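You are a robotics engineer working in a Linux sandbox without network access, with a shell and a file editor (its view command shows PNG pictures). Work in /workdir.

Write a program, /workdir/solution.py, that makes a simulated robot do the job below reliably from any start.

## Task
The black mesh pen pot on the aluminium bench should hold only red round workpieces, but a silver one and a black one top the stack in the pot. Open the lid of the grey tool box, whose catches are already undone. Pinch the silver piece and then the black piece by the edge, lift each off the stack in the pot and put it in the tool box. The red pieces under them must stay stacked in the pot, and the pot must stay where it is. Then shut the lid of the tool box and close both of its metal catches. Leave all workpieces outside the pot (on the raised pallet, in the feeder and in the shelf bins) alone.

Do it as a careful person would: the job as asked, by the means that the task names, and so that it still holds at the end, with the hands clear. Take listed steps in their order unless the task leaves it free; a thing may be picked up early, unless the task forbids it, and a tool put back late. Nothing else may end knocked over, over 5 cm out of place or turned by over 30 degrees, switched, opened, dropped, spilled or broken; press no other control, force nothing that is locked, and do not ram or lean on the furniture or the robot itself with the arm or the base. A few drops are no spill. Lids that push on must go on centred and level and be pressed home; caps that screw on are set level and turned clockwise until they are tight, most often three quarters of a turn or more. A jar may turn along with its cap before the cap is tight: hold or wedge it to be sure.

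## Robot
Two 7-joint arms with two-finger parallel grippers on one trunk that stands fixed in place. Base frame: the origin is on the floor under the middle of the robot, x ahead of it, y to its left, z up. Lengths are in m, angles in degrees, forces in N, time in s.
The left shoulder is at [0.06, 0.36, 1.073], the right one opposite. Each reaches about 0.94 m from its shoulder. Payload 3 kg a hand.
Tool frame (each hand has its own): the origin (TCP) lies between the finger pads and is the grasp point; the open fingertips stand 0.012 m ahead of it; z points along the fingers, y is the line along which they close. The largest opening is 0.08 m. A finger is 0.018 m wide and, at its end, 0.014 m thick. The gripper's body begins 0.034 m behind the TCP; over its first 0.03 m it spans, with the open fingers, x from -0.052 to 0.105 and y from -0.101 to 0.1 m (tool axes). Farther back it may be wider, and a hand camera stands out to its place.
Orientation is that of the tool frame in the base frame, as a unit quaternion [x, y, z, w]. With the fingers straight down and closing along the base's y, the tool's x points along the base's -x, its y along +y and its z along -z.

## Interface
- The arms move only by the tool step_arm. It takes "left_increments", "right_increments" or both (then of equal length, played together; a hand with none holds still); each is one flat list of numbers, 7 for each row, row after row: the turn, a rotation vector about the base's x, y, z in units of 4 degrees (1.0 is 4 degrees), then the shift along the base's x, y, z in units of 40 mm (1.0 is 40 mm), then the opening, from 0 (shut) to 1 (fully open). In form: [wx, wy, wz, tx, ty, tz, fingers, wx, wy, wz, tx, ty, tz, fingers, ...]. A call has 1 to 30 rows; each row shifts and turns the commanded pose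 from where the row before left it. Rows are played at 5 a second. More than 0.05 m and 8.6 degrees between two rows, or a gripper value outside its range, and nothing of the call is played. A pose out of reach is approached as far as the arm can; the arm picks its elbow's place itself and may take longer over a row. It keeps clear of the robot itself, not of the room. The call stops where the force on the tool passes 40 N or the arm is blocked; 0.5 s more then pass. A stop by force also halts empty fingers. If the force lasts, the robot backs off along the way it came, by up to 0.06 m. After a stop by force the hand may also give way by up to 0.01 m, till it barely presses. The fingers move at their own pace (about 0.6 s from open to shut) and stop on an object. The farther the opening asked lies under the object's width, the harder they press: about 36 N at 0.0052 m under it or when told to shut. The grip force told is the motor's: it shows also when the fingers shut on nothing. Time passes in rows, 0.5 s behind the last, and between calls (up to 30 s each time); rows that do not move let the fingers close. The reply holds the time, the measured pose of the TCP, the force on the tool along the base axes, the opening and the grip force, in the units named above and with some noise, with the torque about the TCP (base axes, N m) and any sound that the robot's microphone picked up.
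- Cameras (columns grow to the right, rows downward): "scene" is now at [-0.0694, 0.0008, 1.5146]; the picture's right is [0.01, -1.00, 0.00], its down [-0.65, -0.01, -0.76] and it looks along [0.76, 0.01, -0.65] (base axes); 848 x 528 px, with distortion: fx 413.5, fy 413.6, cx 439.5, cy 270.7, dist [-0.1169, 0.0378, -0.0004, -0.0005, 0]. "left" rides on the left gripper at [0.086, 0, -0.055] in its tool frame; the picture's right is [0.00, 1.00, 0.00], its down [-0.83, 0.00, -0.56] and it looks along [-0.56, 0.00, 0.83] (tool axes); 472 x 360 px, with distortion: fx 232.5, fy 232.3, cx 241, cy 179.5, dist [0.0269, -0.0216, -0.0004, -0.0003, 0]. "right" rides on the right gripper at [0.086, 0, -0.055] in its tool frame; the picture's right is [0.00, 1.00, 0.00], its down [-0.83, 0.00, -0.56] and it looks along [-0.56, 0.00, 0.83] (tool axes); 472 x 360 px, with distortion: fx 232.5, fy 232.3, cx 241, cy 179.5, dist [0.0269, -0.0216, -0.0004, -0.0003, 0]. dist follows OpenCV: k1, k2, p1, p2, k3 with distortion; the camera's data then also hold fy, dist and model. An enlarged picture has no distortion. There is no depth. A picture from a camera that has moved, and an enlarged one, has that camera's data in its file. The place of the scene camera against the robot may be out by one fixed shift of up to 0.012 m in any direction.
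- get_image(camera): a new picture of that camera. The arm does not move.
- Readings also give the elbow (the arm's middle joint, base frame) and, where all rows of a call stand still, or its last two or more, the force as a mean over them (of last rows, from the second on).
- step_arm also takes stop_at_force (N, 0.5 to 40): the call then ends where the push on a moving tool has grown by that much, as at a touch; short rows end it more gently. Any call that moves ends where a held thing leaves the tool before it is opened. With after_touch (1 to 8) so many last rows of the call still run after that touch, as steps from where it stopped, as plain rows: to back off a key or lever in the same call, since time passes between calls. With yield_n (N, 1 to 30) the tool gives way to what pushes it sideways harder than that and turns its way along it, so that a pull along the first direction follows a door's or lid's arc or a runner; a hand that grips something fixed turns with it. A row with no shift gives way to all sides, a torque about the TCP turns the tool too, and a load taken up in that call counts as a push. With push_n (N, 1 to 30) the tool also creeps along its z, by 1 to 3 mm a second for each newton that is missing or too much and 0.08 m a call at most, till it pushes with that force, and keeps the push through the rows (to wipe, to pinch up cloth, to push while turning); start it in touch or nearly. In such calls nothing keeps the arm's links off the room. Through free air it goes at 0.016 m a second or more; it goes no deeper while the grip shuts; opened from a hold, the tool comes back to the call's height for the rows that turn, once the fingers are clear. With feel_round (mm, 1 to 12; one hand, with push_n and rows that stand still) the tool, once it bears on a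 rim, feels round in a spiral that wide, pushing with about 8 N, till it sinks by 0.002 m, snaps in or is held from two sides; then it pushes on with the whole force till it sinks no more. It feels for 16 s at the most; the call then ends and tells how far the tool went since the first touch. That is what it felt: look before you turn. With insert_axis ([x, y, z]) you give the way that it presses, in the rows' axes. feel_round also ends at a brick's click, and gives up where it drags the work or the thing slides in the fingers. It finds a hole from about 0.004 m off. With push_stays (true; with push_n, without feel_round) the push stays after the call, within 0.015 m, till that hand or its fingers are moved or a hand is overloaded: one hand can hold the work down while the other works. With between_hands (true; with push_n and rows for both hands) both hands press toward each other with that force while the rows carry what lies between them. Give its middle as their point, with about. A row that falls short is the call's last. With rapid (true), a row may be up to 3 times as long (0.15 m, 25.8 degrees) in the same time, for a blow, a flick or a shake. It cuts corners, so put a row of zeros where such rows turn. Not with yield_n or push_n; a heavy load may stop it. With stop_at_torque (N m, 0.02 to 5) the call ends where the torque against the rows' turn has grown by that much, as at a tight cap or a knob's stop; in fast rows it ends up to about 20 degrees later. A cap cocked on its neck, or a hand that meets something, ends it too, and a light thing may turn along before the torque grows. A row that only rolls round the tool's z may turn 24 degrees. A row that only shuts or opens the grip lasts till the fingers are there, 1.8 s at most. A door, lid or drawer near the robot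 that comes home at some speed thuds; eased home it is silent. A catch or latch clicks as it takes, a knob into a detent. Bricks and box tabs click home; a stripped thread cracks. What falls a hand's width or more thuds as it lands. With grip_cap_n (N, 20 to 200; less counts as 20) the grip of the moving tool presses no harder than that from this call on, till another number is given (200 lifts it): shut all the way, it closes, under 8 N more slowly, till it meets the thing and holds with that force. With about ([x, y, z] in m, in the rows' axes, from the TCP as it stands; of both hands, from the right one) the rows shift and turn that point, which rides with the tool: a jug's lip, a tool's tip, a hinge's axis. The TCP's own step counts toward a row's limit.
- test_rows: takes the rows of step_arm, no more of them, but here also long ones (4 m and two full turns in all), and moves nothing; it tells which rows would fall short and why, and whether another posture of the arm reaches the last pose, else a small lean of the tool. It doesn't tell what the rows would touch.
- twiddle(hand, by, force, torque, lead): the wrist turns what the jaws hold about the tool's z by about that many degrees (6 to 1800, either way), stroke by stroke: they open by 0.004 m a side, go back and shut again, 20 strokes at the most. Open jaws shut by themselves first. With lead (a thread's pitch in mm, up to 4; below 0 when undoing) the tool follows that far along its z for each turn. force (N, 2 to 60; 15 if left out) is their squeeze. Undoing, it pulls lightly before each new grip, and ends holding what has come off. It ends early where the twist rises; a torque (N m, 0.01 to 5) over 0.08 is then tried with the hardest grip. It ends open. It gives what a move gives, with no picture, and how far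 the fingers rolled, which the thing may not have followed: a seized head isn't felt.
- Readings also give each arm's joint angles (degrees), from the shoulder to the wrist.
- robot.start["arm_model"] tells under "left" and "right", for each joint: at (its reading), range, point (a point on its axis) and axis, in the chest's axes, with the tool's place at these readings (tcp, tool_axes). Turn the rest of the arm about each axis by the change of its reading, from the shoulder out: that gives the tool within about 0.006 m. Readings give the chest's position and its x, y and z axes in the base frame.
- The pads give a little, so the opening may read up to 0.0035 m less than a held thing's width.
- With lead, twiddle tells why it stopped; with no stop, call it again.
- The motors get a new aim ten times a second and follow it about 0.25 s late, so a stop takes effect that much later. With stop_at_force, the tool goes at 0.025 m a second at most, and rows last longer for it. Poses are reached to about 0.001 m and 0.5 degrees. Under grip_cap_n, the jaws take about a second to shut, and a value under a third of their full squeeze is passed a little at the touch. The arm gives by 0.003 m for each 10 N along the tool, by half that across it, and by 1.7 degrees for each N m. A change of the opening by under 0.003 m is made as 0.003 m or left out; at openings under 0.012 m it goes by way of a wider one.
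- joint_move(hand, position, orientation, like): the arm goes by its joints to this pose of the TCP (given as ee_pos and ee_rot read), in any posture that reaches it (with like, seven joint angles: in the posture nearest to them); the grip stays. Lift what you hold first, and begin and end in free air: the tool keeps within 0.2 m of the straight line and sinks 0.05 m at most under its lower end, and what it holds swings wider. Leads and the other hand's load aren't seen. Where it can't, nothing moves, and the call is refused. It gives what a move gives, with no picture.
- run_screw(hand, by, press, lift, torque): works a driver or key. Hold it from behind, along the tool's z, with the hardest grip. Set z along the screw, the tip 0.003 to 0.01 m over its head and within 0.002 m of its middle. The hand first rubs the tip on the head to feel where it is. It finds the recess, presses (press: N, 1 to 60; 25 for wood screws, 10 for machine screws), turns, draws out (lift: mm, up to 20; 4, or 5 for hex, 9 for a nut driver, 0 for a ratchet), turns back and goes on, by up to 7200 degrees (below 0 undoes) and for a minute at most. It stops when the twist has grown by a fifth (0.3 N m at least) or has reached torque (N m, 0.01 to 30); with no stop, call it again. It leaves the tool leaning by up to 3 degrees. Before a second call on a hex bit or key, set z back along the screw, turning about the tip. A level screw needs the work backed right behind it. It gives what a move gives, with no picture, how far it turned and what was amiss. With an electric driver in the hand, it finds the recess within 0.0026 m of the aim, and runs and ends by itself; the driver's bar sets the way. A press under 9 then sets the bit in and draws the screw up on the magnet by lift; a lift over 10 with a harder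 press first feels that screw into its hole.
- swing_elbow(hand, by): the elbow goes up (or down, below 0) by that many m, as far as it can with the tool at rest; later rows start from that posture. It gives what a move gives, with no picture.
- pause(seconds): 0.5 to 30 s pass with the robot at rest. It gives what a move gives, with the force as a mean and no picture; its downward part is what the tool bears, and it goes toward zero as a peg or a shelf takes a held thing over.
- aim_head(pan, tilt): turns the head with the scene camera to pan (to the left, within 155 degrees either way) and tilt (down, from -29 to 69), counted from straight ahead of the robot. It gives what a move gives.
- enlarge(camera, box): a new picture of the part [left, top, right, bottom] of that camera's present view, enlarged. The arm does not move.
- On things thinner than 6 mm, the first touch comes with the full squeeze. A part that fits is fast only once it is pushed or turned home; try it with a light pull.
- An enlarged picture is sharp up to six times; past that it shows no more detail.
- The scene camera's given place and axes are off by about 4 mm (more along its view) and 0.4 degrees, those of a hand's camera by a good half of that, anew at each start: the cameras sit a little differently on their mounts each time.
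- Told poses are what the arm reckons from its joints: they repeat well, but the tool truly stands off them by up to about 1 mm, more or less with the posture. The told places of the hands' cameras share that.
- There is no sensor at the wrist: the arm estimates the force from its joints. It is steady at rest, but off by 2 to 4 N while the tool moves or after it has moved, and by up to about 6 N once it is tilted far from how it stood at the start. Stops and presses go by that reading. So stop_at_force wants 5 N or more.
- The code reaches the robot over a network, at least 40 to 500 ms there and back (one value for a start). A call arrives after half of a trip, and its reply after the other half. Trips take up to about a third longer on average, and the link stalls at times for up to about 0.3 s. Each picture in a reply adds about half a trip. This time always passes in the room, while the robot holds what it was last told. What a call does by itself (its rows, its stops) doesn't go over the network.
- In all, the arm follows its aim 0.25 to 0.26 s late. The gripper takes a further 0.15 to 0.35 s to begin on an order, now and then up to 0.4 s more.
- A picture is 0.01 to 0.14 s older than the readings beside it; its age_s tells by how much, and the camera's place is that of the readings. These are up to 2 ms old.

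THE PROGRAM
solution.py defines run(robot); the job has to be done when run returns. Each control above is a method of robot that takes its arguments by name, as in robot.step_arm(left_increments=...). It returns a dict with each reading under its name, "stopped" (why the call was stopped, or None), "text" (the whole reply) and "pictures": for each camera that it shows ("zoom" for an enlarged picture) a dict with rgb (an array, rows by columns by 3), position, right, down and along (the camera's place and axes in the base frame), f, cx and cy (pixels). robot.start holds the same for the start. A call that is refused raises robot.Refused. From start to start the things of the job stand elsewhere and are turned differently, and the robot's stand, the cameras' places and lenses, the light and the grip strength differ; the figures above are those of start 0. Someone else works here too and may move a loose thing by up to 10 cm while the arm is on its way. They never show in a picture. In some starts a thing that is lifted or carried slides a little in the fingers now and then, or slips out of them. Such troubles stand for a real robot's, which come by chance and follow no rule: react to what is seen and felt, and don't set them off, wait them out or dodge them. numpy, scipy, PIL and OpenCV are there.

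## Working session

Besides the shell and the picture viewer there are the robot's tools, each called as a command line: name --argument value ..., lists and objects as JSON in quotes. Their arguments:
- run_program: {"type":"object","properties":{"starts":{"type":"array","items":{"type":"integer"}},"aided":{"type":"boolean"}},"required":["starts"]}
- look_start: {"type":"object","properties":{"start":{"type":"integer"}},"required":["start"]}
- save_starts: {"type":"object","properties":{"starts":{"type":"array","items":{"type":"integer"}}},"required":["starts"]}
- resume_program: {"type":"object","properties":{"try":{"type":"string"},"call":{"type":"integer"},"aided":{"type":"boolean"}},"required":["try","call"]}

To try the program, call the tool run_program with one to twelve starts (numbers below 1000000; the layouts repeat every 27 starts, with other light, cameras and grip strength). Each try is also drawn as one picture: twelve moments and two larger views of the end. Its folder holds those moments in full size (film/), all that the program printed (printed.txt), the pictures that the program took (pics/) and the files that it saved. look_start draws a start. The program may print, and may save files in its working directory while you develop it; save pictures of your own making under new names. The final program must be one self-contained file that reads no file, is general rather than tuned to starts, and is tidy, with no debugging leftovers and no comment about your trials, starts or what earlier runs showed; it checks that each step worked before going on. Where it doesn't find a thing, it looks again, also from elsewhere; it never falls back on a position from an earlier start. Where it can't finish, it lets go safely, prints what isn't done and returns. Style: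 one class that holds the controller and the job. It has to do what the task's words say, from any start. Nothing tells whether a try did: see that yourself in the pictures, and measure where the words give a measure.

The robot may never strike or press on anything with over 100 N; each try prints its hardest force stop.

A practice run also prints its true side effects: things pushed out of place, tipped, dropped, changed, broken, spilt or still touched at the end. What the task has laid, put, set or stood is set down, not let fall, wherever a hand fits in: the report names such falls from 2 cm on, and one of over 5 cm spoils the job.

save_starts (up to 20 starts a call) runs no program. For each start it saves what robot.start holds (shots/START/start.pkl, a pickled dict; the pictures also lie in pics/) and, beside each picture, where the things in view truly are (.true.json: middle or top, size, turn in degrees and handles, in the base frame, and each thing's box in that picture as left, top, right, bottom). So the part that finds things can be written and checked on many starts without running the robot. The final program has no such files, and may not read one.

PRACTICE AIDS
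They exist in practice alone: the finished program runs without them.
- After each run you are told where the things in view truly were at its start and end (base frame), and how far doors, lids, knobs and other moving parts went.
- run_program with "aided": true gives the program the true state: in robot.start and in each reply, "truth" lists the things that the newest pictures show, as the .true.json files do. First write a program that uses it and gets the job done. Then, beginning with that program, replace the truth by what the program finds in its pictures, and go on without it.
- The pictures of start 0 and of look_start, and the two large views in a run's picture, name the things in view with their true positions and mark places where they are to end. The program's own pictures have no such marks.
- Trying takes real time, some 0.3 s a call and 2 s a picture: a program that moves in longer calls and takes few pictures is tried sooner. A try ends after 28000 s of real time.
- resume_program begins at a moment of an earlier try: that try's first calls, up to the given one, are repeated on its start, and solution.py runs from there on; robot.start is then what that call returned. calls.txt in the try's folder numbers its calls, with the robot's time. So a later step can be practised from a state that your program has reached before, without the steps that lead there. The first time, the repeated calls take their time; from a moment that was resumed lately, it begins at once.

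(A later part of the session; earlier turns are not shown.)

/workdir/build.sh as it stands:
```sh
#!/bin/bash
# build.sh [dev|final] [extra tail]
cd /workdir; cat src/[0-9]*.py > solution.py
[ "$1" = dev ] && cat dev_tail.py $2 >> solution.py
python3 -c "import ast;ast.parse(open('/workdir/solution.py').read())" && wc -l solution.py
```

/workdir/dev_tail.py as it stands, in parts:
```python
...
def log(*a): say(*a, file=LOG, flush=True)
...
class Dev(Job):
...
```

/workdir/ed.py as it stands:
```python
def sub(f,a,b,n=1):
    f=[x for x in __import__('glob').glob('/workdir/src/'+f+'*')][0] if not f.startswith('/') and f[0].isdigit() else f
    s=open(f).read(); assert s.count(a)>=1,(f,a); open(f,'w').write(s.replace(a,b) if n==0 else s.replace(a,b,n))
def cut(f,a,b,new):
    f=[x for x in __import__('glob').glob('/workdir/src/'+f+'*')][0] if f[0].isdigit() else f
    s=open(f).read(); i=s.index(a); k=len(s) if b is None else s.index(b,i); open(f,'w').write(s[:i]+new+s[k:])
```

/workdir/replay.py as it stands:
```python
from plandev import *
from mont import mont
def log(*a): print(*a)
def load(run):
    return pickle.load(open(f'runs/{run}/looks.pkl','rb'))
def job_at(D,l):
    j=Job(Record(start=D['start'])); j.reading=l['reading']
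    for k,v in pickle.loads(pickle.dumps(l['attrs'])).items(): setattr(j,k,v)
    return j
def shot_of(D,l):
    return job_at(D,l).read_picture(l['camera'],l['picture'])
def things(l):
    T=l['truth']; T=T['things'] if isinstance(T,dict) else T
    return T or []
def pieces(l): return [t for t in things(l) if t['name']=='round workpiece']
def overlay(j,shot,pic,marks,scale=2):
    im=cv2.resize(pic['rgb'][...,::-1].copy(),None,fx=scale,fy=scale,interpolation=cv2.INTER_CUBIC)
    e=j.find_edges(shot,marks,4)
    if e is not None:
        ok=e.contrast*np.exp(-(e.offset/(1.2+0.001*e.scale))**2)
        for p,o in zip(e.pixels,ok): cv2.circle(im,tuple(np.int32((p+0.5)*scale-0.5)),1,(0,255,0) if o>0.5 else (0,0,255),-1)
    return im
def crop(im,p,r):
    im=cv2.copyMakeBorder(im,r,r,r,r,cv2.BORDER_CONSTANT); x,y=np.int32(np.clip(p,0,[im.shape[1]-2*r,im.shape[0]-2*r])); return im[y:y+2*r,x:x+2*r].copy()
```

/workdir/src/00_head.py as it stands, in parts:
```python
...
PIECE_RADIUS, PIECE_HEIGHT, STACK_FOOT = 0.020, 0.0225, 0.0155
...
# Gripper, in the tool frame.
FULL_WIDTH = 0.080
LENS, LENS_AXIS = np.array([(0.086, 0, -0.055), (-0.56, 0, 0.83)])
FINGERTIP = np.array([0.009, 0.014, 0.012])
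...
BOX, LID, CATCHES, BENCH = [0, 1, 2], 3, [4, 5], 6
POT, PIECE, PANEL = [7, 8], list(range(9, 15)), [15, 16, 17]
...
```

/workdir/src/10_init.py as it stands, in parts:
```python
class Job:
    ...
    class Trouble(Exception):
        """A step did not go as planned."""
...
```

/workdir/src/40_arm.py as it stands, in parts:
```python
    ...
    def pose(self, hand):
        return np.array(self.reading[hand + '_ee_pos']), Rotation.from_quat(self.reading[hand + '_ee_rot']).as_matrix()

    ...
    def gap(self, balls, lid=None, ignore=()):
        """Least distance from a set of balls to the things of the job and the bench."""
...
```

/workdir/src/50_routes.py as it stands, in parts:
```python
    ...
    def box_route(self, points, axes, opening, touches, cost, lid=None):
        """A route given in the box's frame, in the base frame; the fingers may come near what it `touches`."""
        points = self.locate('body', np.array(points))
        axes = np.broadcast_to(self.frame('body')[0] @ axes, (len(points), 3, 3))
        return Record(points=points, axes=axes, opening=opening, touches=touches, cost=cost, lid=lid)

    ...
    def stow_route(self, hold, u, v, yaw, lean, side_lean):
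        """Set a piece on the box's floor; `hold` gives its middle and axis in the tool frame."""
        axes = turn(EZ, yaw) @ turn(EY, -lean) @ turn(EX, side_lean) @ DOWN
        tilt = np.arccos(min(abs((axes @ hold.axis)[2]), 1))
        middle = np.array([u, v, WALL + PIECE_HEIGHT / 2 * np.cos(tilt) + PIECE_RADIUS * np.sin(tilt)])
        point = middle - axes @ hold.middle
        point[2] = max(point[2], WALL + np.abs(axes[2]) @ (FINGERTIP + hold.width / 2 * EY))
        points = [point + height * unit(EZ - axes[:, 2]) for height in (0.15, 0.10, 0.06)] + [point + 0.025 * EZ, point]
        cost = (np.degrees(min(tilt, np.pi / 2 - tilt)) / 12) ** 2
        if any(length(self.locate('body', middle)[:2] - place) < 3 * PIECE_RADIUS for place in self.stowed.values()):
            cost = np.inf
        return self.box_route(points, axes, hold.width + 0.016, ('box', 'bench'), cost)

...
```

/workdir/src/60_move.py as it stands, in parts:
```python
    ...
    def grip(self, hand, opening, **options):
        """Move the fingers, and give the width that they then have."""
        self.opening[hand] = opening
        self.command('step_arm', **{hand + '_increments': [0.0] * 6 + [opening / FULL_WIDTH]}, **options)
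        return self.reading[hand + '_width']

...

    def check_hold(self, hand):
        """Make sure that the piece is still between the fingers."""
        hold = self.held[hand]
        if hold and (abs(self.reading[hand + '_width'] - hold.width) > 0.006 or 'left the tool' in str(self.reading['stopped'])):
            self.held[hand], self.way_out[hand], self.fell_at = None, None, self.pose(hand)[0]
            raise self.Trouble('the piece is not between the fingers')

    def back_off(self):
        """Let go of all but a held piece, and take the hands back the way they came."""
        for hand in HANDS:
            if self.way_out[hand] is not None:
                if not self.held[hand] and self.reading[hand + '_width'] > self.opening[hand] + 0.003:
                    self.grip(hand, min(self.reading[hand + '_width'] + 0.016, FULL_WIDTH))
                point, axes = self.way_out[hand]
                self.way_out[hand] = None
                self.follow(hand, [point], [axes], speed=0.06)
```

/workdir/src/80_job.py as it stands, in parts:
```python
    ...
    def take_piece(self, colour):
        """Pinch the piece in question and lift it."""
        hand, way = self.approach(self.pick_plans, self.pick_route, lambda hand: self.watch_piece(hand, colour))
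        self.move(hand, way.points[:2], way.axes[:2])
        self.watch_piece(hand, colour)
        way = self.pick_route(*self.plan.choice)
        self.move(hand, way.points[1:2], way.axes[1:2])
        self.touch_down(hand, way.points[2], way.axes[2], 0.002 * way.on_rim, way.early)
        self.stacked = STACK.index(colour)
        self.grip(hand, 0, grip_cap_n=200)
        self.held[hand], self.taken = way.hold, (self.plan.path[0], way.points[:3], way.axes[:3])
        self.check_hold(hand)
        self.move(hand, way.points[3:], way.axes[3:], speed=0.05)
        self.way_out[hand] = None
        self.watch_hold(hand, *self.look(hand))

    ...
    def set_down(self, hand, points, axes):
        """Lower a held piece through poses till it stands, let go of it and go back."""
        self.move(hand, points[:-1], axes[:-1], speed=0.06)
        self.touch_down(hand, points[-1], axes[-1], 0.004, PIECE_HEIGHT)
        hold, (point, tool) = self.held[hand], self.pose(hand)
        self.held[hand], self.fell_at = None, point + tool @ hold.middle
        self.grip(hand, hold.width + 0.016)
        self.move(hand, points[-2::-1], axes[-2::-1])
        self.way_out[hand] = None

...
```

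```bash
cd /workdir && cat src/40_arm*
```

```text
    # ------------------------------------------------------------------ the arms' geometry

    def read_arm(self, hand):
        model = self.reading['arm_model'][hand]
        chest, origin = np.array(self.reading['chest axes']), np.array(self.reading['chest position'])
        low, high = np.array(model['range'], float).T
        low[3] = max(low[3], ELBOW_STRETCHED)
        return Record(at=np.array(model['at']), low=low, high=high, side=1 if hand == 'left' else -1,
                      points=np.array(model['point']) @ chest + origin, axes=unit(np.array(model['axis']) @ chest),
                      tcp=np.array(model['tcp']) @ chest + origin,
                      tool=Rotation.from_matrix((np.array(model['tool_axes']) @ chest).T).as_matrix())

    def pose(self, hand):
        return np.array(self.reading[hand + '_ee_pos']), Rotation.from_quat(self.reading[hand + '_ee_rot']).as_matrix()

    def joints(self, hand):
        return np.array(self.reading[hand + '_joint angles'], float)

    def chain(self, hand, joints):
        """TCP, tool axes, and the point and axis of each joint; broadcasts over postures."""
        arm = self.arms[hand]
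        rotation, shift = np.broadcast_to(np.eye(3), joints.shape[:-1] + (3, 3)), 0
        points, axes = [], []
        for j in range(7):
            points.append(rotation @ arm.points[j] + shift)
            axes.append(rotation @ arm.axes[j])
            rotation = rotation @ turn(arm.axes[j], joints[..., j] - arm.at[j])
            shift = points[-1] - rotation @ arm.points[j]
        return rotation @ arm.tcp + shift, rotation @ arm.tool, np.stack(points, -2), np.stack(axes, -2)

    def reach(self, hand, joints, point, axes, steps, relax=False):
        """Postures that reach tool poses with the least joint motion, and by how much they miss.

        With `relax`, spare freedom is used to get away from the ends of the joints."""
        arm = self.arms[hand]
        for step in range(steps + 1):
            tcp, tool, points, joint_axes = self.chain(hand, joints)
            error = np.concatenate([point - tcp, 0.3 * turn_between(tool, axes)], -1)
            if step == steps:
                return joints, length(error)
            rates = np.concatenate([np.cross(joint_axes, tcp[..., None, :] - points), 0.3 * joint_axes], -1)
            jacobian = np.swapaxes(rates, -1, -2)
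            drift = np.zeros_like(joints)
            if relax and step < steps - 4:
                drift = 0.008 * (np.maximum(arm.low + 35 - joints, 0) - np.maximum(joints - arm.high + 35, 0))
            wanted = (error - apply(jacobian, drift))[..., None]
            change = np.degrees(drift + (rates @ np.linalg.solve(jacobian @ rates + 2e-4 * np.eye(6), wanted))[..., 0])
            change *= 20 / np.maximum(np.abs(change).max(-1, keepdims=True), 20)
            joints = np.clip(joints + change, arm.low, arm.high)

    def postures(self, hand, points, axes):
        """Several elbow-up postures for each tool pose, in a new first dimension."""
        arm = self.arms[hand]
        wrist = points - 0.2 * axes[..., 2] - arm.points[1]
        bearing = np.degrees(np.arctan2(wrist[..., 1], wrist[..., 0])) * np.sign(arm.axes[0, 2])
        seeds = np.array([(0, 0, 0, 110, 0, 70, 0), (45, 25, -45, 110, 0, 70, 0), (-45, 25, 45, 110, 0, 70, 0),
                          (70, -25, -70, 110, 0, 70, 0), (-70, -25, 70, 110, 0, 70, 0)], float)
        joints = seeds[:, None] + bearing[:, None] * np.eye(7)[0]
        _, tool, _, joint_axes = self.chain(hand, joints)
        upright = Rotation.from_rotvec(np.cross(tool[..., 2], axes[..., 2]).reshape(-1, 3)).as_matrix()
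        tool = upright.reshape(tool.shape) @ tool
        roll = np.arctan2((tool[..., 1] * axes[..., 0]).sum(-1), (tool[..., 0] * axes[..., 0]).sum(-1))
        roll = np.degrees(roll) * np.sign(arm.axes[6] @ arm.tool[:, 2])
        middle = (arm.low[6] + arm.high[6]) / 2
        joints[..., 6] = (roll - middle + 180) % 360 - 180 + middle
        return self.reach(hand, np.clip(joints, arm.low, arm.high), points, axes, 22, relax=True)

    def rest_posture(self, hand):
        """Out of the way at its own side, with the hand's camera on the bench in front."""
        side = self.arms[hand].side
        axes = turn(EZ, -55 * side) @ turn(EY, -15) @ DOWN
        return self.postures(hand, (REST_POINT * [1, side, 1])[None], axes[None])[0][0, 0]

    @staticmethod
    def finger_balls(point, axes, opening):
        shape = np.array([(0, side * (opening / 2 + y), z, 0.0105) for side in (-1, 1)
                          for y, z in ((0.006, 0.003), (0.012, -0.012), (0.017, -0.027))])
        return place_balls(shape, point, axes)

    def arm_balls(self, hand, points, axes):
        """The links from the base to the wrist as balls (x, y, z, radius)."""
        shoulder, upper, elbow, wrist = (points[..., j, :] for j in (1, 2, 3, 4))
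        forearm = axes[..., 4, :] * np.sign((axes[..., 4, :] * (wrist - elbow)).sum(-1))[..., None]
        plate = -self.arms[hand].side * axes[..., 5, :]
        balls = [(shoulder - 0.25 * EZ, 0.09), (shoulder - 0.13 * EZ, 0.075), ((shoulder + upper) / 2, 0.07), (upper, 0.065)]
        balls += [(joint + side * 0.055 * axes[..., j, :], 0.07) for joint, j in ((shoulder, 1), (elbow, 3)) for side in (-1, 1)]
        balls += [(wrist - back * forearm + out * plate, radius) for back, out, radius in
                  ((0.36, 0, 0.066), (0.29, 0, 0.066), (0.22, 0.015, 0.066), (0.16, 0.065, 0.042), (0.11, 0.08, 0.038),
                   (0.06, 0.085, 0.04), (0, 0.075, 0.06), (0, 0.03, 0.058), (0, -0.005, 0.056))]
        return np.stack([np.concatenate([centre, np.full(centre.shape[:-1] + (1,), radius)], -1)
                         for centre, radius in balls], -2)

    def own_balls(self, hand, camera=None):
        """An arm as it stands; for its own camera, only the fingers."""
        point, axes = self.pose(hand)
        balls = [self.finger_balls(point, axes, self.reading[hand + '_width'])]
        if camera != hand:
            balls += [place_balls(HAND_BALLS, point, axes), self.arm_balls(hand, *self.chain(hand, self.joints(hand))[2:])]
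        return np.vstack(balls)

    def piece_balls(self):
        """The stack and any piece in a hand as balls."""
        heights = np.linspace(STACK_FOOT, self.stack_top() - 0.85 * PIECE_RADIUS, 15 * self.pot_found)
        balls = [np.c_[self.locate('pot', np.outer(heights, EZ)), np.full(len(heights), 0.97 * PIECE_RADIUS)]]
        return np.vstack(balls + [place_balls(np.append(self.held[hand].middle, 0.023)[None], *self.pose(hand))
                                  for hand in HANDS if self.held[hand]])

    def pot_balls(self):
        return np.c_[self.locate('pot', np.outer((0.02, 0.05, 0.08, 0.11), EZ)), np.full(4, POT_RADIUS + 0.008)]

    def stack_top(self):
        return STACK_FOOT + self.stacked * PIECE_HEIGHT

    def gap(self, balls, lid=None, ignore=()):
        """Least distance from a set of balls to the things of the job and the bench."""
        centres = balls[..., :3]
        nearest = np.full(centres.shape[:-1], 1.0) if 'bench' in ignore else centres[..., 2] - self.state[BENCH]
        solids = self.solids() if self.box_found and 'box' not in ignore else {}
        if self.panel_found:
            solids['panel'] = PANEL_BLOCKS
        for part, blocks in solids.items():
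            axes, origin = self.frame(part, angle=lid if part == 'lid' else None)
            local = (centres - origin[..., None, :]) @ axes
            for low, high in blocks:
                x, y, z = (np.maximum(np.maximum(low[k] - local[..., k], local[..., k] - high[k]), 0) for k in range(3))
                nearest = np.minimum(nearest, np.sqrt(x * x + y * y + z * z))
        columns = [(place, PIECE_RADIUS + 0.008, 2 * PIECE_HEIGHT) for place in self.stowed.values()]
        if self.pot_found and 'pot' not in ignore:
            columns += [(self.state[POT], POT_RADIUS, POT_HEIGHT), (self.state[POT], PIECE_RADIUS, self.stack_top())]
        for foot, radius, height in columns:
            nearest = np.minimum(nearest, np.hypot(np.maximum(length(centres[..., :2] - foot[:2]) - radius, 0),
                                                   np.maximum(centres[..., 2] - self.state[BENCH] - height, 0)))
        return (nearest - balls[..., 3]).min(-1)

    def robot_gap(self, hand, balls, other_joints=None):
        """Least distance from a set of balls to the other arm and the head's mast."""
        other = HANDS[hand == 'left']
        tcp, tool, points, axes = self.chain(other, self.rest[other] if other_joints is None else other_joints)
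        others = np.vstack([self.arm_balls(other, points, axes), place_balls(HAND_HULL, tcp, tool), MAST_BALLS])
        nearest = 1.0
        for ball in others:
            nearest = np.minimum(nearest, length(balls[..., :3] - ball[:3]) - ball[3])
        return (nearest - balls[..., 3]).min(-1)

    def lowness(self, balls):
        """How far a set of balls dips towards whatever else stands on the bench round the box."""
        axes, origin = self.frame('body')
        local = (balls[..., :3] - origin) @ axes
        away = length(np.maximum(np.abs(local[..., :2]) - [HALF_U, HALF_V], 0)) + balls[..., 3]
        return np.maximum(np.minimum(away - 0.04, CLUTTER_HEIGHT) - local[..., 2] + balls[..., 3], 0).max(-1)

    # ------------------------------------------------------------------ planning

    def choose(self, route, choices, hands=HANDS):
        """Rank the ways `route(*choice)` of doing a step, each with an arm and its posture."""
        ways = [route(*choice) for choice in choices]
        first = ways[0]
        points, axes = np.array([way.points for way in ways]), np.array([way.axes for way in ways])
        hand_balls = place_balls(HAND_BALLS, points, axes)
        finger_balls = np.array([self.finger_balls(way.points, way.axes, way.opening) for way in ways])
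        gaps = np.minimum(self.gap(hand_balls, first.lid), self.gap(finger_balls, first.lid, first.touches)).min(1)
        costs = np.array([way.cost for way in ways]) + 4 * shortfall(gaps, 0.022)
        costs += 25 * self.lowness(hand_balls).max(1)
        free = np.flatnonzero((gaps > 0.003) & np.isfinite(costs))
        if not len(free):
            return []
        points, axes, plans = points[free], axes[free], []
        for hand in hands:
            arm = self.arms[hand]
            middle = len(first.points) // 2
            joints, miss = self.postures(hand, points[:, middle], axes[:, middle])
            seed, way = np.nonzero(miss < 0.002)
            if not len(way):
                continue
            path = np.repeat(joints[seed, way][:, None], len(first.points), 1)
            miss = np.zeros(path.shape[:2])
            for k in [*range(middle - 1, -1, -1), *range(middle + 1, len(first.points))]:
                path[:, k], miss[:, k] = self.reach(hand, path[:, k + np.sign(middle - k)], points[way, k], axes[way, k], 3)
            margin = np.minimum(path - arm.low, arm.high - path).min((1, 2))
            good = (miss.max(1) < 0.001) & (margin > 3)
            path, margin, way = path[good], margin[good], way[good]
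            if not len(way):
                continue
            tcp, tool, joint_points, joint_axes = self.chain(hand, path)
            links = self.arm_balls(hand, joint_points, joint_axes)[..., 2:, :]
            link_gaps = self.gap(links, first.lid).min(1)
            own_gaps = self.robot_gap(hand, np.concatenate([links, place_balls(HAND_HULL, tcp, tool)], -2)[:, ::2]).min(1)
            total = (costs[free[way]] + 3 * shortfall(margin, 22) + 4 * shortfall(link_gaps, 0.06)
                     + 4 * shortfall(own_gaps, 0.08) + 25 * self.lowness(links[..., 2:, :]).max(1)
                     + 0.002 * np.abs(np.diff(path, axis=1)).sum((1, 2)))
            for failed in self.failed_plans:
                total += 3 * (failed.hand == hand) * shortfall(np.abs(path[:, 0] - failed.path[0]).max(1), 50)
            plans += [Record(hand=hand, choice=choices[free[way[i]]], path=path[i], cost=total[i], info=(gaps[free[way[i]]]*1e3, link_gaps[i]*1e3, own_gaps[i]*1e3, margin[i]))
                      for i in np.flatnonzero((link_gaps > 0.012) & (own_gaps > 0.02))]
        return sorted(plans, key=lambda plan: self.effort(plan, self.joints(plan.hand)))

    @staticmethod
    def effort(plan, joints):
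        """The cost of a plan together with the way to its start from a posture."""
        return plan.cost + 0.003 * np.abs(plan.path[0] - joints).sum()

    def posture_gap(self, hand, joints):
        """Least distance of the whole arm from everything, in each of the postures."""
        tcp, tool, points, axes = self.chain(hand, joints)
        links = self.arm_balls(hand, points, axes)[..., 2:, :]
        balls = [links, place_balls(HAND_BALLS, tcp, tool), self.finger_balls(tcp, tool, self.opening[hand])]
        if self.held[hand]:
            balls.append(place_balls(np.append(self.held[hand].middle, 0.024)[None], tcp, tool))
        hull = np.concatenate([links, place_balls(HAND_HULL, tcp, tool)], -2)
        return np.minimum(self.gap(np.concatenate(balls, -2)),
                          self.robot_gap(hand, hull, self.joints(HANDS[hand == 'left'])))

    def find_path(self, hand, goal):
        """Postures that lead from where the arm is to a goal posture, through free air."""
        start = self.joints(hand)
        ends = np.array([start, goal])
        end_gaps = self.posture_gap(hand, ends)
        nodes = [start, goal, self.rest[hand]]
        seeds = np.array([start, (start + goal) / 2, goal])
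        tcp, tool = self.chain(hand, seeds)[:2]
        inward = unit((self.arms[hand].points[1] - tcp) * [1, 1, 0])
        for up, back in ((0.05, 0), (0.12, 0), (0.2, 0.03), (0.3, 0.08), (0.06, 0.1), (0.15, 0.15), (0.4, 0.2)):
            target = tcp + back * inward
            target[:, 2] = np.minimum(target[:, 2] + up, np.maximum(target[:, 2], REST_POINT[2]))
            nodes += list(self.reach(hand, seeds, target, tool, 8)[0])
        nodes = np.array(nodes)
        nodes = nodes[(np.arange(len(nodes)) < 2) | (self.posture_gap(hand, nodes) > 0.01)]
        places = self.chain(hand, nodes)[0]
        costs = 0.15 + length(places[:, None] - places) + 0.003 * length(nodes[:, None] - nodes)
        checked = set()
        while True:
            totals, before = dijkstra(costs, indices=0, return_predecessors=True)
            if totals[1] > 500:
                raise self.Trouble('no free path for the arm')
            path = [1]
            while path[0] != 0:
                path.insert(0, before[path[0]])
            legs = set(zip(path, path[1:])) - checked
            if not legs:
                return nodes[path]
            for a, b in legs:
                between = np.linspace(nodes[a], nodes[b], 8 + int(np.abs(nodes[a] - nodes[b]).max() / 2))
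                from_ends = length(self.chain(hand, between)[0][:, None] - places[:2])
                wanted = np.minimum((end_gaps - 0.002 + 0.25 * from_ends).min(1), 0.05)
                gaps = self.posture_gap(hand, between)
                lack = (wanted - gaps).max()
                costs[a, b] += 1000 if gaps.min() < min(0.008, end_gaps.min() - 0.002) else 100 * max(lack, 0)
                checked.add((a, b))
```

```bash
cd /workdir && cat show.py; sed -n '165,182p' runs/022_start19/calls.txt | cut -c1-220; tail -12 runs/022_start19/log.txt | cut -c1-200; ls runs/022_start19 runs/022_start19/pics | head -80 | tr '\n' ' '
```

```text
from replay import *
# show.py r scale run:n ...   crops round the pot
r,sc=int(sys.argv[1]),float(sys.argv[2]); ims=[];lab=[];cache={}
for a in sys.argv[3:]:
    run,ns=a.split(':'); D=cache.setdefault(run,load(run))
    for l in D['looks']:
        if str(l['n']) in ns.split(','):
            j=job_at(D,l); sh=shot_of(D,l); p=j.project(sh,j.locate('pot',0.1*EZ))[0] if r else None
            im=l['picture']['rgb'][...,::-1].copy()
            ims.append(cv2.resize(crop(im,p,r) if r else im,None,fx=sc,fy=sc,interpolation=cv2.INTER_CUBIC)); lab.append(run[-2:]+':%d'%l['n'])
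mont(ims,'v/a.png',max(1,int(1700//ims[0].shape[1])),1.0,lab)
165 354.5 s get_image
166 354.7 s get_image
167 356.1 s step_arm
168 357.5 s step_arm
169 357.6 s get_image
170 357.9 s get_image
171 358.9 s step_arm
172 361.3 s step_arm
173 362.7 s step_arm
174 364.6 s joint_move
175 366.4 s joint_move
176 368.8 s joint_move
177 370.4 s joint_move
178 372.8 s joint_move
179 372.9 s get_image
180 373.1 s get_image
181 373.4 s get_image
182 378.2 s joint_move
 inspect [0.598 0.246 0.793] 0.08 1
piece #492 t=1184 ok [0.52, 0.5, 0.48] at [0.545 0.187 0.81 ] tilt 90 err [ -1.7 -58.    3.3] true tilt 0
piece #495 t=1192 FAIL [0.37, 0.35, 0.28] at [0.545 0.187 0.81 ] tilt 90 err [ -1.7 -58.    3.3] true tilt 0
 inspect [0.518 0.326 0.793] 0.035 1
piece #498 t=1198 FAIL [0.23, 0.21, 0.2] at [0.545 0.187 0.81 ] tilt 90 err [ -1.7 -58.    3.3] true tilt 0
 inspect [0.678 0.23  0.793] 0.035 1
piece #501 t=1205 FAIL [0.27, 0.23, 0.22] at [0.545 0.187 0.81 ] tilt 90 err [ -1.7 -58.    3.3] true tilt 0
 inspect [0.59  0.166 0.793] 0.035 1
piece #504 t=1212 FAIL [0.2, 0.2, 0.19] at [0.545 0.187 0.81 ] tilt 90 err [ -1.7 -58.    3.3] true tilt 0
>>> While trying to put the black piece in the box: the black piece was not found.
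>>> Not done: put the black piece in the box; shut the lid; close the left catch; close the right catch.
END t=1220 calls 506 cpu 594
runs/022_start19: calls.txt film film.png log.txt looks.pkl pics printed.txt solution.py  runs/022_start19/pics: 000_left.json 000_left.png 000_right.json 000_right.png 000_scene.json 000_scene.png 001_left.json 001_left.png 002_right.json 002_right.png 009_scene.json 009_scene.png 010_left.json 010_left.png 011_right.json 011_right.png 015_scene.json 015_scene.png 016_right.json 016_right.png 028_scene.json 028_scene.png 029_right.json 029_right.png 035_scene.json 035_scene.png 036_left.json 036_left.png 037_right.json 037_right.png 044_scene.json 044_scene.png 045_right.json 045_right.png 048_scene.json 048_scene.png 049_right.json 049_right.png 055_right.json 055_right.png 065_scene.json 065_scene.png 066_left.json 066_left.png 067_right.json 067_right.png 071_left.json 071_left.png 075_left.json 075_left.png 079_scene.json 079_scene.png 080_left.json 080_left.png 081_right.json 081_right.png 084_left.json 084_left.png 088_left.json 088_left.png 092_left.json 092_left.png 096_left.json 096_left.png 100_scene.json 100_scene.png 101_left.json 101_left.png 104_scene.json 
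```

```bash
cd /workdir && export OMP_NUM_THREADS=1 && python3 show.py 0 1.0 022_start19:166,170,181,184,188 ; cat runs/022_start19/printed.txt | cut -c1-200 | tail -12
```

```text
While trying to put the silver piece in the box: the piece is not between the fingers.
While trying to put the black piece in the box: the piece is not between the fingers.
While trying to put the black piece in the box: the piece is not between the fingers.
While trying to put the black piece in the box: the black piece was not found.
While trying to put the black piece in the box: the piece is not between the fingers.
While trying to put the black piece in the box: the black piece is not where it was expected.
While trying to put the black piece in the box: the black piece is not where it was expected.
While trying to put the black piece in the box: the black piece was not found.
While trying to put the black piece in the box: the black piece was not found.
While trying to put the black piece in the box: the black piece is not where it was expected.
While trying to put the black piece in the box: the black piece was not found.
Not done: put the black piece in the box; shut the lid; close the left catch; close the right catch.
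```

View /workdir/v/a.png

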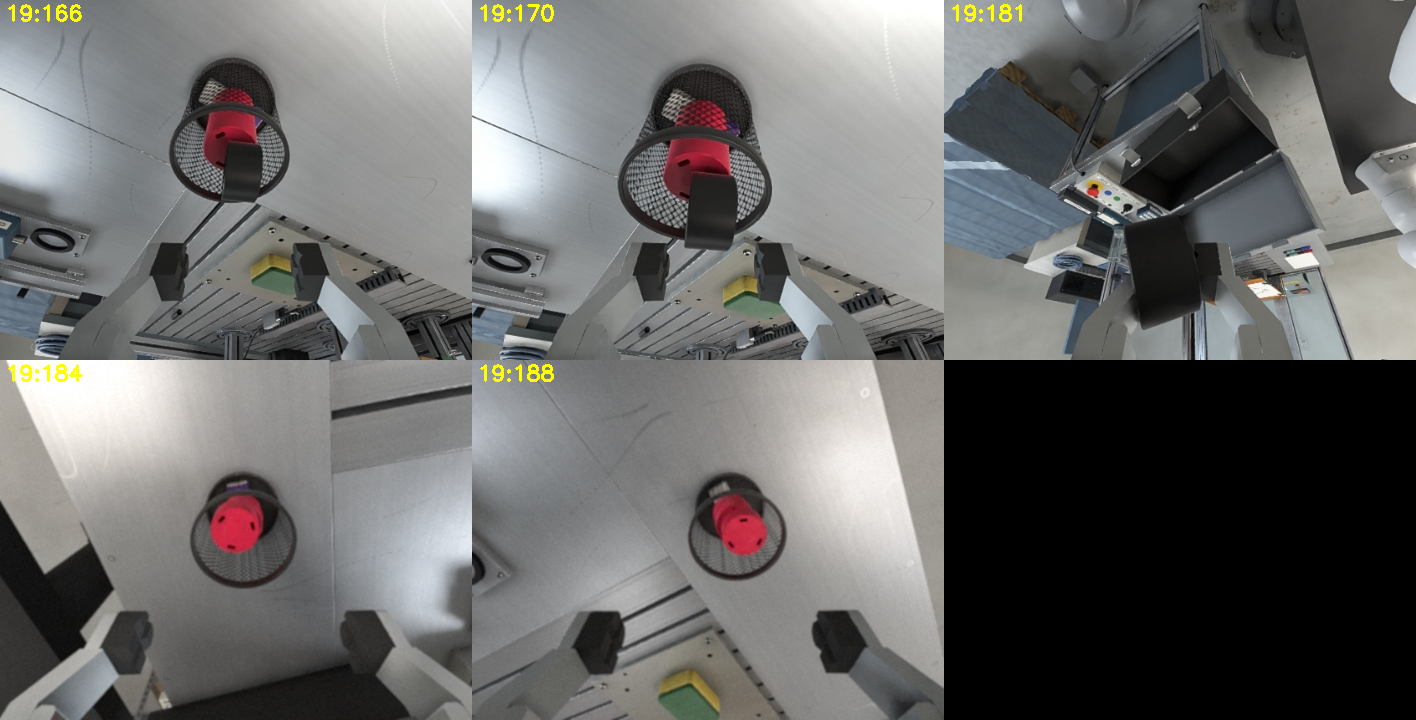

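```bash
cd /workdir && cat > /tmp/e.py <<'EOF'
from ed import *
sub('00', "FULL_WIDTH = 0.080\n", "FULL_WIDTH, EMPTY_WIDTH = 0.080, 0.006\n")
cut('60', "    def check_hold(self, hand):", "    def back_off(self):", '''    def check_hold(self, hand):
        """Make sure that the piece is still between the fingers."""
        hold, slipped = self.held[hand], 'left the tool' in str(self.reading['stopped'])
        if hold and (slipped or abs(self.reading[hand + '_width'] - hold.width) > 0.004):
            hold.width = self.grip(hand, 0)
            if hold.width < EMPTY_WIDTH:
                self.held[hand], self.way_out[hand], self.fell_at = None, None, self.pose(hand)[0]
                raise self.Trouble('the piece slipped from the fingers')

''')
sub('80', '''        self.grip(hand, 0, grip_cap_n=200)
        self.held[hand], self.taken = way.hold, (self.plan.path[0], way.points[:3], way.axes[:3])
        self.check_hold(hand)
''', '''        if not EMPTY_WIDTH < self.grip(hand, 0, grip_cap_n=200) < way.hold.width + 0.006:
            self.grip(hand, way.opening)
            self.fell_at = self.state[PIECE[:3]]
            raise self.Trouble(f'the fingers missed the {colour} piece')
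        self.held[hand], self.taken = way.hold, (self.plan.path[0], way.points[:3], way.axes[:3])
''')
sub('80', "self.grip(hand, hold.width + 0.016)", "self.grip(hand, max(hold.width, PIECE_HEIGHT) + 0.016)")
sub('50', "return self.box_route(points, axes, hold.width + 0.016, ('box', 'bench'), cost)", "return self.box_route(points, axes, max(hold.width, PIECE_HEIGHT) + 0.016, ('box', 'bench'), cost)")
EOF
cat ed.py; python3 - <<'EOF'
import sys; sys.path.insert(0,'/workdir')
exec(open('/tmp/e.py').read())
EOF
sed -n '/def check_hold/,/def look(/p' src/60_move.py; cat src/30_see.py
```

```text
def sub(f,a,b,n=1):
    f=[x for x in __import__('glob').glob('/workdir/src/'+f+'*')][0] if not f.startswith('/') and f[0].isdigit() else f
    s=open(f).read(); assert s.count(a)>=1,(f,a); open(f,'w').write(s.replace(a,b) if n==0 else s.replace(a,b,n))
def cut(f,a,b,new):
    f=[x for x in __import__('glob').glob('/workdir/src/'+f+'*')][0] if f[0].isdigit() else f
    s=open(f).read(); i=s.index(a); k=len(s) if b is None else s.index(b,i); open(f,'w').write(s[:i]+new+s[k:])
    def check_hold(self, hand):
        """Make sure that the piece is still between the fingers."""
        hold, slipped = self.held[hand], 'left the tool' in str(self.reading['stopped'])
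        if hold and (slipped or abs(self.reading[hand + '_width'] - hold.width) > 0.004):
            hold.width = self.grip(hand, 0)
            if hold.width < EMPTY_WIDTH:
                self.held[hand], self.way_out[hand], self.fell_at = None, None, self.pose(hand)[0]
                raise self.Trouble('the piece slipped from the fingers')

    def back_off(self):
        """Let go of all but a held piece, and take the hands back the way they came."""
        for hand in HANDS:
            if self.way_out[hand] is not None:
                if not self.held[hand] and self.reading[hand + '_width'] > self.opening[hand] + 0.003:
                    self.grip(hand, min(self.reading[hand + '_width'] + 0.016, FULL_WIDTH))
                point, axes = self.way_out[hand]
                self.way_out[hand] = None
                self.follow(hand, [point], [axes], speed=0.06)

    # ------------------------------------------------------------------ pictures

    def read_picture(self, camera, picture):
        rgb = picture['rgb'].astype(np.float32)
        shade = np.log(cv2.GaussianBlur(rgb.mean(2), (0, 0), 0.8) + 25)
        slopes = [cv2.Sobel(cv2.GaussianBlur(shade, (0, 0), 1.0), -1, *order, scale=0.25) for order in ((1, 0), (0, 1))]
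        return Record(camera=camera, eye=np.array(picture['position']), rgb=cv2.GaussianBlur(rgb, (0, 0), 1.0),
                      axes=np.array([picture[key] for key in ('right', 'down', 'along')]),
                      focal=np.array([picture['f'], picture.get('fy', picture['f'])]),
                      centre=np.array([picture['cx'], picture['cy']]), dist=picture.get('dist', np.zeros(5)),
                      shade=shade, slopes=np.dstack(slopes),
                      robot=np.concatenate([self.own_balls(hand, camera) for hand in HANDS]),
                      tool=self.pose(camera) if camera in HANDS else None, width=self.reading.get(camera + '_width'))

    def project(self, shot, points, state=None):
        """Pixels of points in the base frame, and whether they lie in the picture."""
        state = self.state if state is None else state
        error = state[CAMERA[shot.camera]] + state[VIEW]
        local = (points - shot.eye) @ shot.axes.T - error[:3]
        local = local - np.cross(np.radians(error[3:]), local)
        x, y = np.moveaxis(np.clip(local[..., :2] / np.maximum(local[..., 2:], 0.01), -1.6, 1.6), -1, 0)
        k1, k2, p1, p2, k3 = shot.dist
        r2 = x * x + y * y
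        scale = 1 + r2 * (k1 + r2 * (k2 + r2 * k3))
        pixels = np.stack([x * scale + 2 * p1 * x * y + p2 * (r2 + 2 * x * x),
                           y * scale + 2 * p2 * x * y + p1 * (r2 + 2 * y * y)], -1) * shot.focal + shot.centre
        inside = ((pixels > 3) & (pixels < np.array(shot.shade.shape[::-1]) - 4)).all(-1)
        return pixels, inside & (local[..., 2] > 0.02) & (r2 < 2.4)

    @staticmethod
    def sample(image, pixels):
        pixels = np.asarray(pixels, np.float32)
        values = cv2.remap(image, pixels.reshape(len(pixels), -1, 2), None, cv2.INTER_LINEAR,
                           borderMode=cv2.BORDER_REPLICATE)
        return values.reshape(pixels.shape[:-1] + image.shape[2:])

    def tint(self, shot, points, channels):
        """How far some colour channels outweigh the others at points (rows, columns, 3)."""
        pixels, inside = self.project(shot, points)
        rgb = self.sample(shot.rgb, pixels)
        excess = rgb[..., channels].min(-1) - np.delete(rgb, channels, -1).max(-1)
        return inside * np.maximum(excess, 0) / (rgb.sum(-1) + 30)

    def unhidden(self, shot, points, by_pieces=True):
        """Which points are hidden neither by the robot nor by the box or the pieces."""
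        rays = unit(shot.eye - points)
        reach = length(shot.eye - points)[:, None]
        starts = points + 0.003 * rays
        balls = np.vstack([shot.robot, self.piece_balls()]) if by_pieces else shot.robot
        offsets = balls[None, :, :3] - starts[:, None]
        depth = np.clip((offsets * rays[:, None]).sum(-1), 0, reach)
        clear = (length(offsets - depth[..., None] * rays[:, None]) > balls[:, 3]).all(1)
        for part, blocks in self.solids().items() if self.box_found else ():
            axes, origin = self.frame(part)
            hits = (np.array(blocks) - ((starts - origin) @ axes)[:, None, None]) / (rays @ axes + 1e-9)[:, None, None]
            enter, leave = hits.min(2).max(-1), hits.max(2).min(-1)
            clear &= ~((leave > np.maximum(enter, 0)) & (enter < reach)).any(1)
        return clear

    def mark_points(self, shot, marks, state=None):
        """Points, edge directions and bright sides of marks, in the base frame."""
        frames = {part: shot.tool[::-1] if part == 'tool' else self.frame(part, state)
                  for part in {mark.part for mark in marks}}
        return (np.vstack([m.points @ frames[m.part][0].T + frames[m.part][1] for m in marks]),
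                np.vstack([m.along @ frames[m.part][0].T for m in marks]),
                np.vstack([m.bright @ frames[m.part][0].T for m in marks]))

    def edge_profiles(self, shot, marks, reach):
        """Edge strength across each visible mark, `reach` pixels to either side."""
        points, along, bright = self.mark_points(shot, marks)
        pixels, seen = self.project(shot, points)
        if marks[0].part != 'tool':
            seen &= self.unhidden(shot, points, marks[0].part != 'piece')
        index = np.flatnonzero(seen)
        if not len(index):
            return None
        tangent = unit(self.project(shot, points + 0.001 * along)[0] - pixels)[index]
        normal = tangent @ [[0, 1], [-1, 0]]
        side = np.sign(((self.project(shot, points + 0.001 * bright)[0] - pixels)[index] * normal).sum(-1))[:, None]
        steps = np.arange(-np.ceil(reach) - 1, np.ceil(reach) + 1.1, 0.5)
        strip = (pixels[index, None, None] + steps[:, None, None] * normal[:, None, None]
                 + np.arange(-2, 3)[:, None] * tangent[:, None, None])
        profile = self.sample(shot.shade, strip).mean(-1)
        slope = profile[:, 4:] - profile[:, :-4]
        return Record(index=index, pixels=pixels[index], normal=normal, steps=steps[2:-2],
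                      strength=np.where(side == 0, np.abs(slope), np.maximum(side * slope, 0)),
                      scale=shot.focal[0] / length(points[index] - shot.eye))

    def find_edges(self, shot, marks, reach):
        """For each visible mark, the offset (pixels) and the contrast of the edge that suits it best."""
        edges = self.edge_profiles(shot, marks, reach)
        if edges is None:
            return None
        before, here, after = edges.strength[:, :-2], edges.strength[:, 1:-1], edges.strength[:, 2:]
        peaks = np.where((here > before) & (here >= after), here, 0)
        best = np.argmax(np.sqrt(peaks) * np.exp(-(edges.steps[1:-1] / reach) ** 2), axis=1)
        pick = np.arange(len(best)), best
        bend = np.minimum(before[pick] - 2 * here[pick] + after[pick], -1e-6)
        edges.offset = edges.steps[1:-1][best] + np.clip(0.25 * (before[pick] - after[pick]) / bend, -0.25, 0.25)
        edges.contrast = np.clip((peaks[pick] - 0.015) / 0.04, 0, 1)
        return edges

    def agreement(self, shots, outline):
        """How many marks of `outline(shot)` have an edge in their place, and how many are visible."""
        matched = total = 0.0
        for shot in shots:
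            edges = self.find_edges(shot, outline(shot), 4)
            if edges is not None:
                matched += (edges.contrast * np.exp(-(edges.offset / (1.2 + 0.001 * edges.scale)) ** 2)).sum()
                total += len(edges.index)
        return matched, total

    def loosen(self, places, spread):
        """Forget what is known of some entries of the estimate, beyond the given spread."""
        self.spread[places, :] = 0
        self.spread[:, places] = 0
        self.spread[places, places] = np.square(spread)

    def refine(self, shot, marks, slack=0.006):
        """Update the estimate from one picture (a robust, iterated Kalman step on the edges)."""
        self.state[VIEW] = 0
        self.loosen(VIEW, [1e-6] * 6 if marks[0].part == 'tool' else [0.0004] * 3 + [0.06] * 3)
        prior, prior_weight = self.state.copy(), np.linalg.inv(self.spread)
        others = [i for name in CAMERA if name != shot.camera for i in CAMERA[name]]
        free = [i for i in range(len(prior)) if i not in others]
        scale = shot.focal[0] / length(self.mark_points(shot, marks)[0] - shot.eye).min()
        weight = prior_weight
        for reach in np.geomspace(np.clip(slack * scale, 3, 25), 2.5, 6):
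            edges = self.find_edges(shot, marks, reach)
            if edges is None:
                break
            slopes = np.zeros((len(edges.index), len(prior)))
            for i in free:
                nudged = self.state + 1e-4 * np.eye(len(prior))[i]
                pixels = self.project(shot, self.mark_points(shot, marks, nudged)[0][edges.index], nudged)[0]
                slopes[:, i] = ((pixels - edges.pixels) * edges.normal).sum(-1) / 1e-4
            noise = 1.0 + (0.0002 if marks[0].part == 'tool' else 0.0015) * edges.scale
            step = np.zeros(len(prior))
            for tolerance in np.array([1.0, 0.5, 0.3, 0.3]) * reach:
                trust = edges.contrast / (1 + ((edges.offset - slopes @ step) / tolerance) ** 2) ** 2 / noise ** 2
                weight = prior_weight + slopes.T @ (trust[:, None] * slopes)
                step = np.linalg.solve(weight, slopes.T @ (trust * edges.offset) + prior_weight @ (prior - self.state))
            self.state += step
        self.spread = np.linalg.inv(weight)
        self.state[VIEW] = 0

    def slopes_at(self, shot, marks, shifts):
        """The picture's slope across and along marks when they are moved by each of the shifts."""
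        points, along, bright = self.mark_points(shot, marks)
        points = points + shifts[:, None]
        pixels, inside = self.project(shot, points)
        tangent = unit(self.project(shot, points + 0.001 * along)[0] - pixels)
        normal = tangent @ [[0, 1], [-1, 0]]
        side = np.sign(((self.project(shot, points + 0.001 * bright)[0] - pixels) * normal).sum(-1))
        slopes = self.sample(shot.slopes, pixels) * inside[..., None]
        across = (slopes * normal).sum(-1)
        return np.where(side == 0, np.abs(across), side * across), (slopes * tangent).sum(-1)

    def scan(self, shot, marks, shifts):
        """How well shifted marks meet strong edges."""
        return np.tanh(4 * self.slopes_at(shot, marks, shifts)[0]).mean(1)

    def likeness(self, shot, marks, shifts):
        """How well shifted marks run the same way as the edges under them, however faint these are."""
        across, along = np.square(self.slopes_at(shot, marks, shifts))
        return ((across - along) / (across + along + 0.02 ** 2)).mean(1)

    def top_view(self, shot, image, grid, height):
        """A picture drawn onto a level plane, and where the camera sees that plane."""
        points = np.dstack([grid, np.full(grid.shape[:2], self.state[BENCH] + height)])
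        pixels, inside = self.project(shot, points)
        return self.sample(image, pixels), inside

    def search_box(self, shots, centre, reach, yaws):
        """Likely poses of the box, from the votes of its level edges over a grid of places."""
        cell, border = 0.005, 66
        count = int(reach / cell)
        ticks = np.arange(-count - border, count + border + 1) * cell
        grid = np.dstack(np.meshgrid(centre[0] + ticks, centre[1] + ticks))
        places = grid[border:-border, border:-border]

        def gather(image, points):
            cells = np.rint(points[:, :2] / cell).astype(int) + border
            return sum(image[j:j + 2 * count + 1, i:i + 2 * count + 1] for i, j in cells)

        level = self.state.copy()
        level[BOX], level[BENCH] = 0, 0
        shut = self.state[LID] < 2
        marks = self.shell_marks()
        if shut:
            marks += [self.line('lid', (0.007 * side, -0.07, HANDLE_TOP - 0.006), (0.007 * side, 0.07, HANDLE_TOP - 0.006),
                                side * EX, spacing=0.006) for side in (-1, 1)]
        marks = [self.mark_points(None, [mark], level) for mark in marks]
        marks = [mark for mark in marks if abs(mark[1][0, 2]) < 0.05]
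        plain_height = LID_TOP if shut else RIM
        plain = np.array([(u, v, 0) for u in (-0.075, -0.05, 0.05, 0.075) for v in np.linspace(-0.17, 0.17, 9)])
        votes = np.zeros((len(yaws),) + places.shape[:2], np.float32)
        for shot in shots:
            slopes = {}
            for height in {round(points[0, 2], 3) for points, _, _ in marks} | {plain_height}:
                view, inside = self.top_view(shot, shot.shade, grid, height)
                slopes[height] = [cv2.Sobel(view, -1, *order, scale=0.25) * inside for order in ((1, 0), (0, 1))]
            rough = cv2.blur(np.minimum(np.hypot(*slopes[plain_height]) / np.float32(0.1), 1), (3, 3))
            for vote, axes in zip(votes, turn(EZ, yaws)):
                vote -= (2.0 if shut else 0.5) * gather(rough, plain @ axes.T)
                for points, along, bright in marks:
                    tangent, normal = np.float32(axes @ along[0]), np.float32(axes @ np.cross(along[0], EZ))
                    slope_x, slope_y = slopes[round(points[0, 2], 3)]
                    across = normal[0] * slope_x + normal[1] * slope_y
                    side = float(np.sign((axes @ bright[0]) @ normal - bright[0, 2]))
                    edge = side * across / 2 if side else np.abs(across)
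                    edge = np.clip(10 * (edge - np.abs(tangent[0] * slope_x + tangent[1] * slope_y)), 0, 1)
                    total = gather(cv2.dilate(edge, np.ones((3, 3))), points[::2] @ axes.T)
                    if bright[0, 2]:
                        total *= (shot.eye[:2] - places - (axes @ points[0])[:2]) @ normal[:2] > 0
                    vote += total
        poses = []
        for _ in range(3):
            k, j, i = np.unravel_index(np.argmax(votes), votes.shape)
            poses.append(np.append(places[j, i], yaws[k]))
            votes[np.abs((yaws - yaws[k] + 90) % 180 - 90) < 10, max(j - 5, 0):j + 6, max(i - 5, 0):i + 6] = -1e9
        return poses
```

```bash
cd /workdir && cat > moved_tail.py <<'EOF'


_travel = Dev.travel
def travel(s, hand, goal):
    caller = [f.name for f in traceback.extract_stack()[-4:-1]]
    if not hasattr(s, 'rng'): s.rng = np.random.default_rng(int(abs(s.state[0]) * 1e6)); s.done = set()
    _travel(s, hand, goal)
_approach = Dev.approach
def approach(s, find_plans, route, watch):
    """Development only: plan for a wrong place, as though the thing had been moved since it was seen."""
    if not hasattr(s, 'rng'): s.rng = np.random.default_rng(int(abs(s.state[0]) * 1e6)); s.done = set()
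    key = (route.__name__, s.stacked)
    if key not in s.done and route.__name__ == 'pick_route' and s.fell_at is None:
        s.done.add(key)
        for _ in range(50):
            a = s.rng.uniform(0, 6.3); d = s.rng.uniform(0.03, 0.1) * np.array([np.cos(a), np.sin(a)])
            if s.gap(np.array([[*(s.state[POT] + d), s.state[BENCH] + 0.05, 0.04]]), ignore=('pot', 'bench')) > 0.03: break
        s.state[POT] += d; s.state[PIECE[:2]] += d; log('MOVED pot', np.round(d, 3))
    if route.__name__ == 'lid_route' and 'lid' not in s.done:
        s.done.add('lid'); a = s.rng.uniform(0, 6.3); d = s.rng.uniform(0.02, 0.06) * np.array([np.cos(a), np.sin(a)])
        s.state[BOX[:2]] += d; log('MOVED box', np.round(d, 3))
    return _approach(s, find_plans, route, watch)
Dev.approach = approach
EOF
./build.sh dev moved_tail.py
```

```text
1573 solution.py
```

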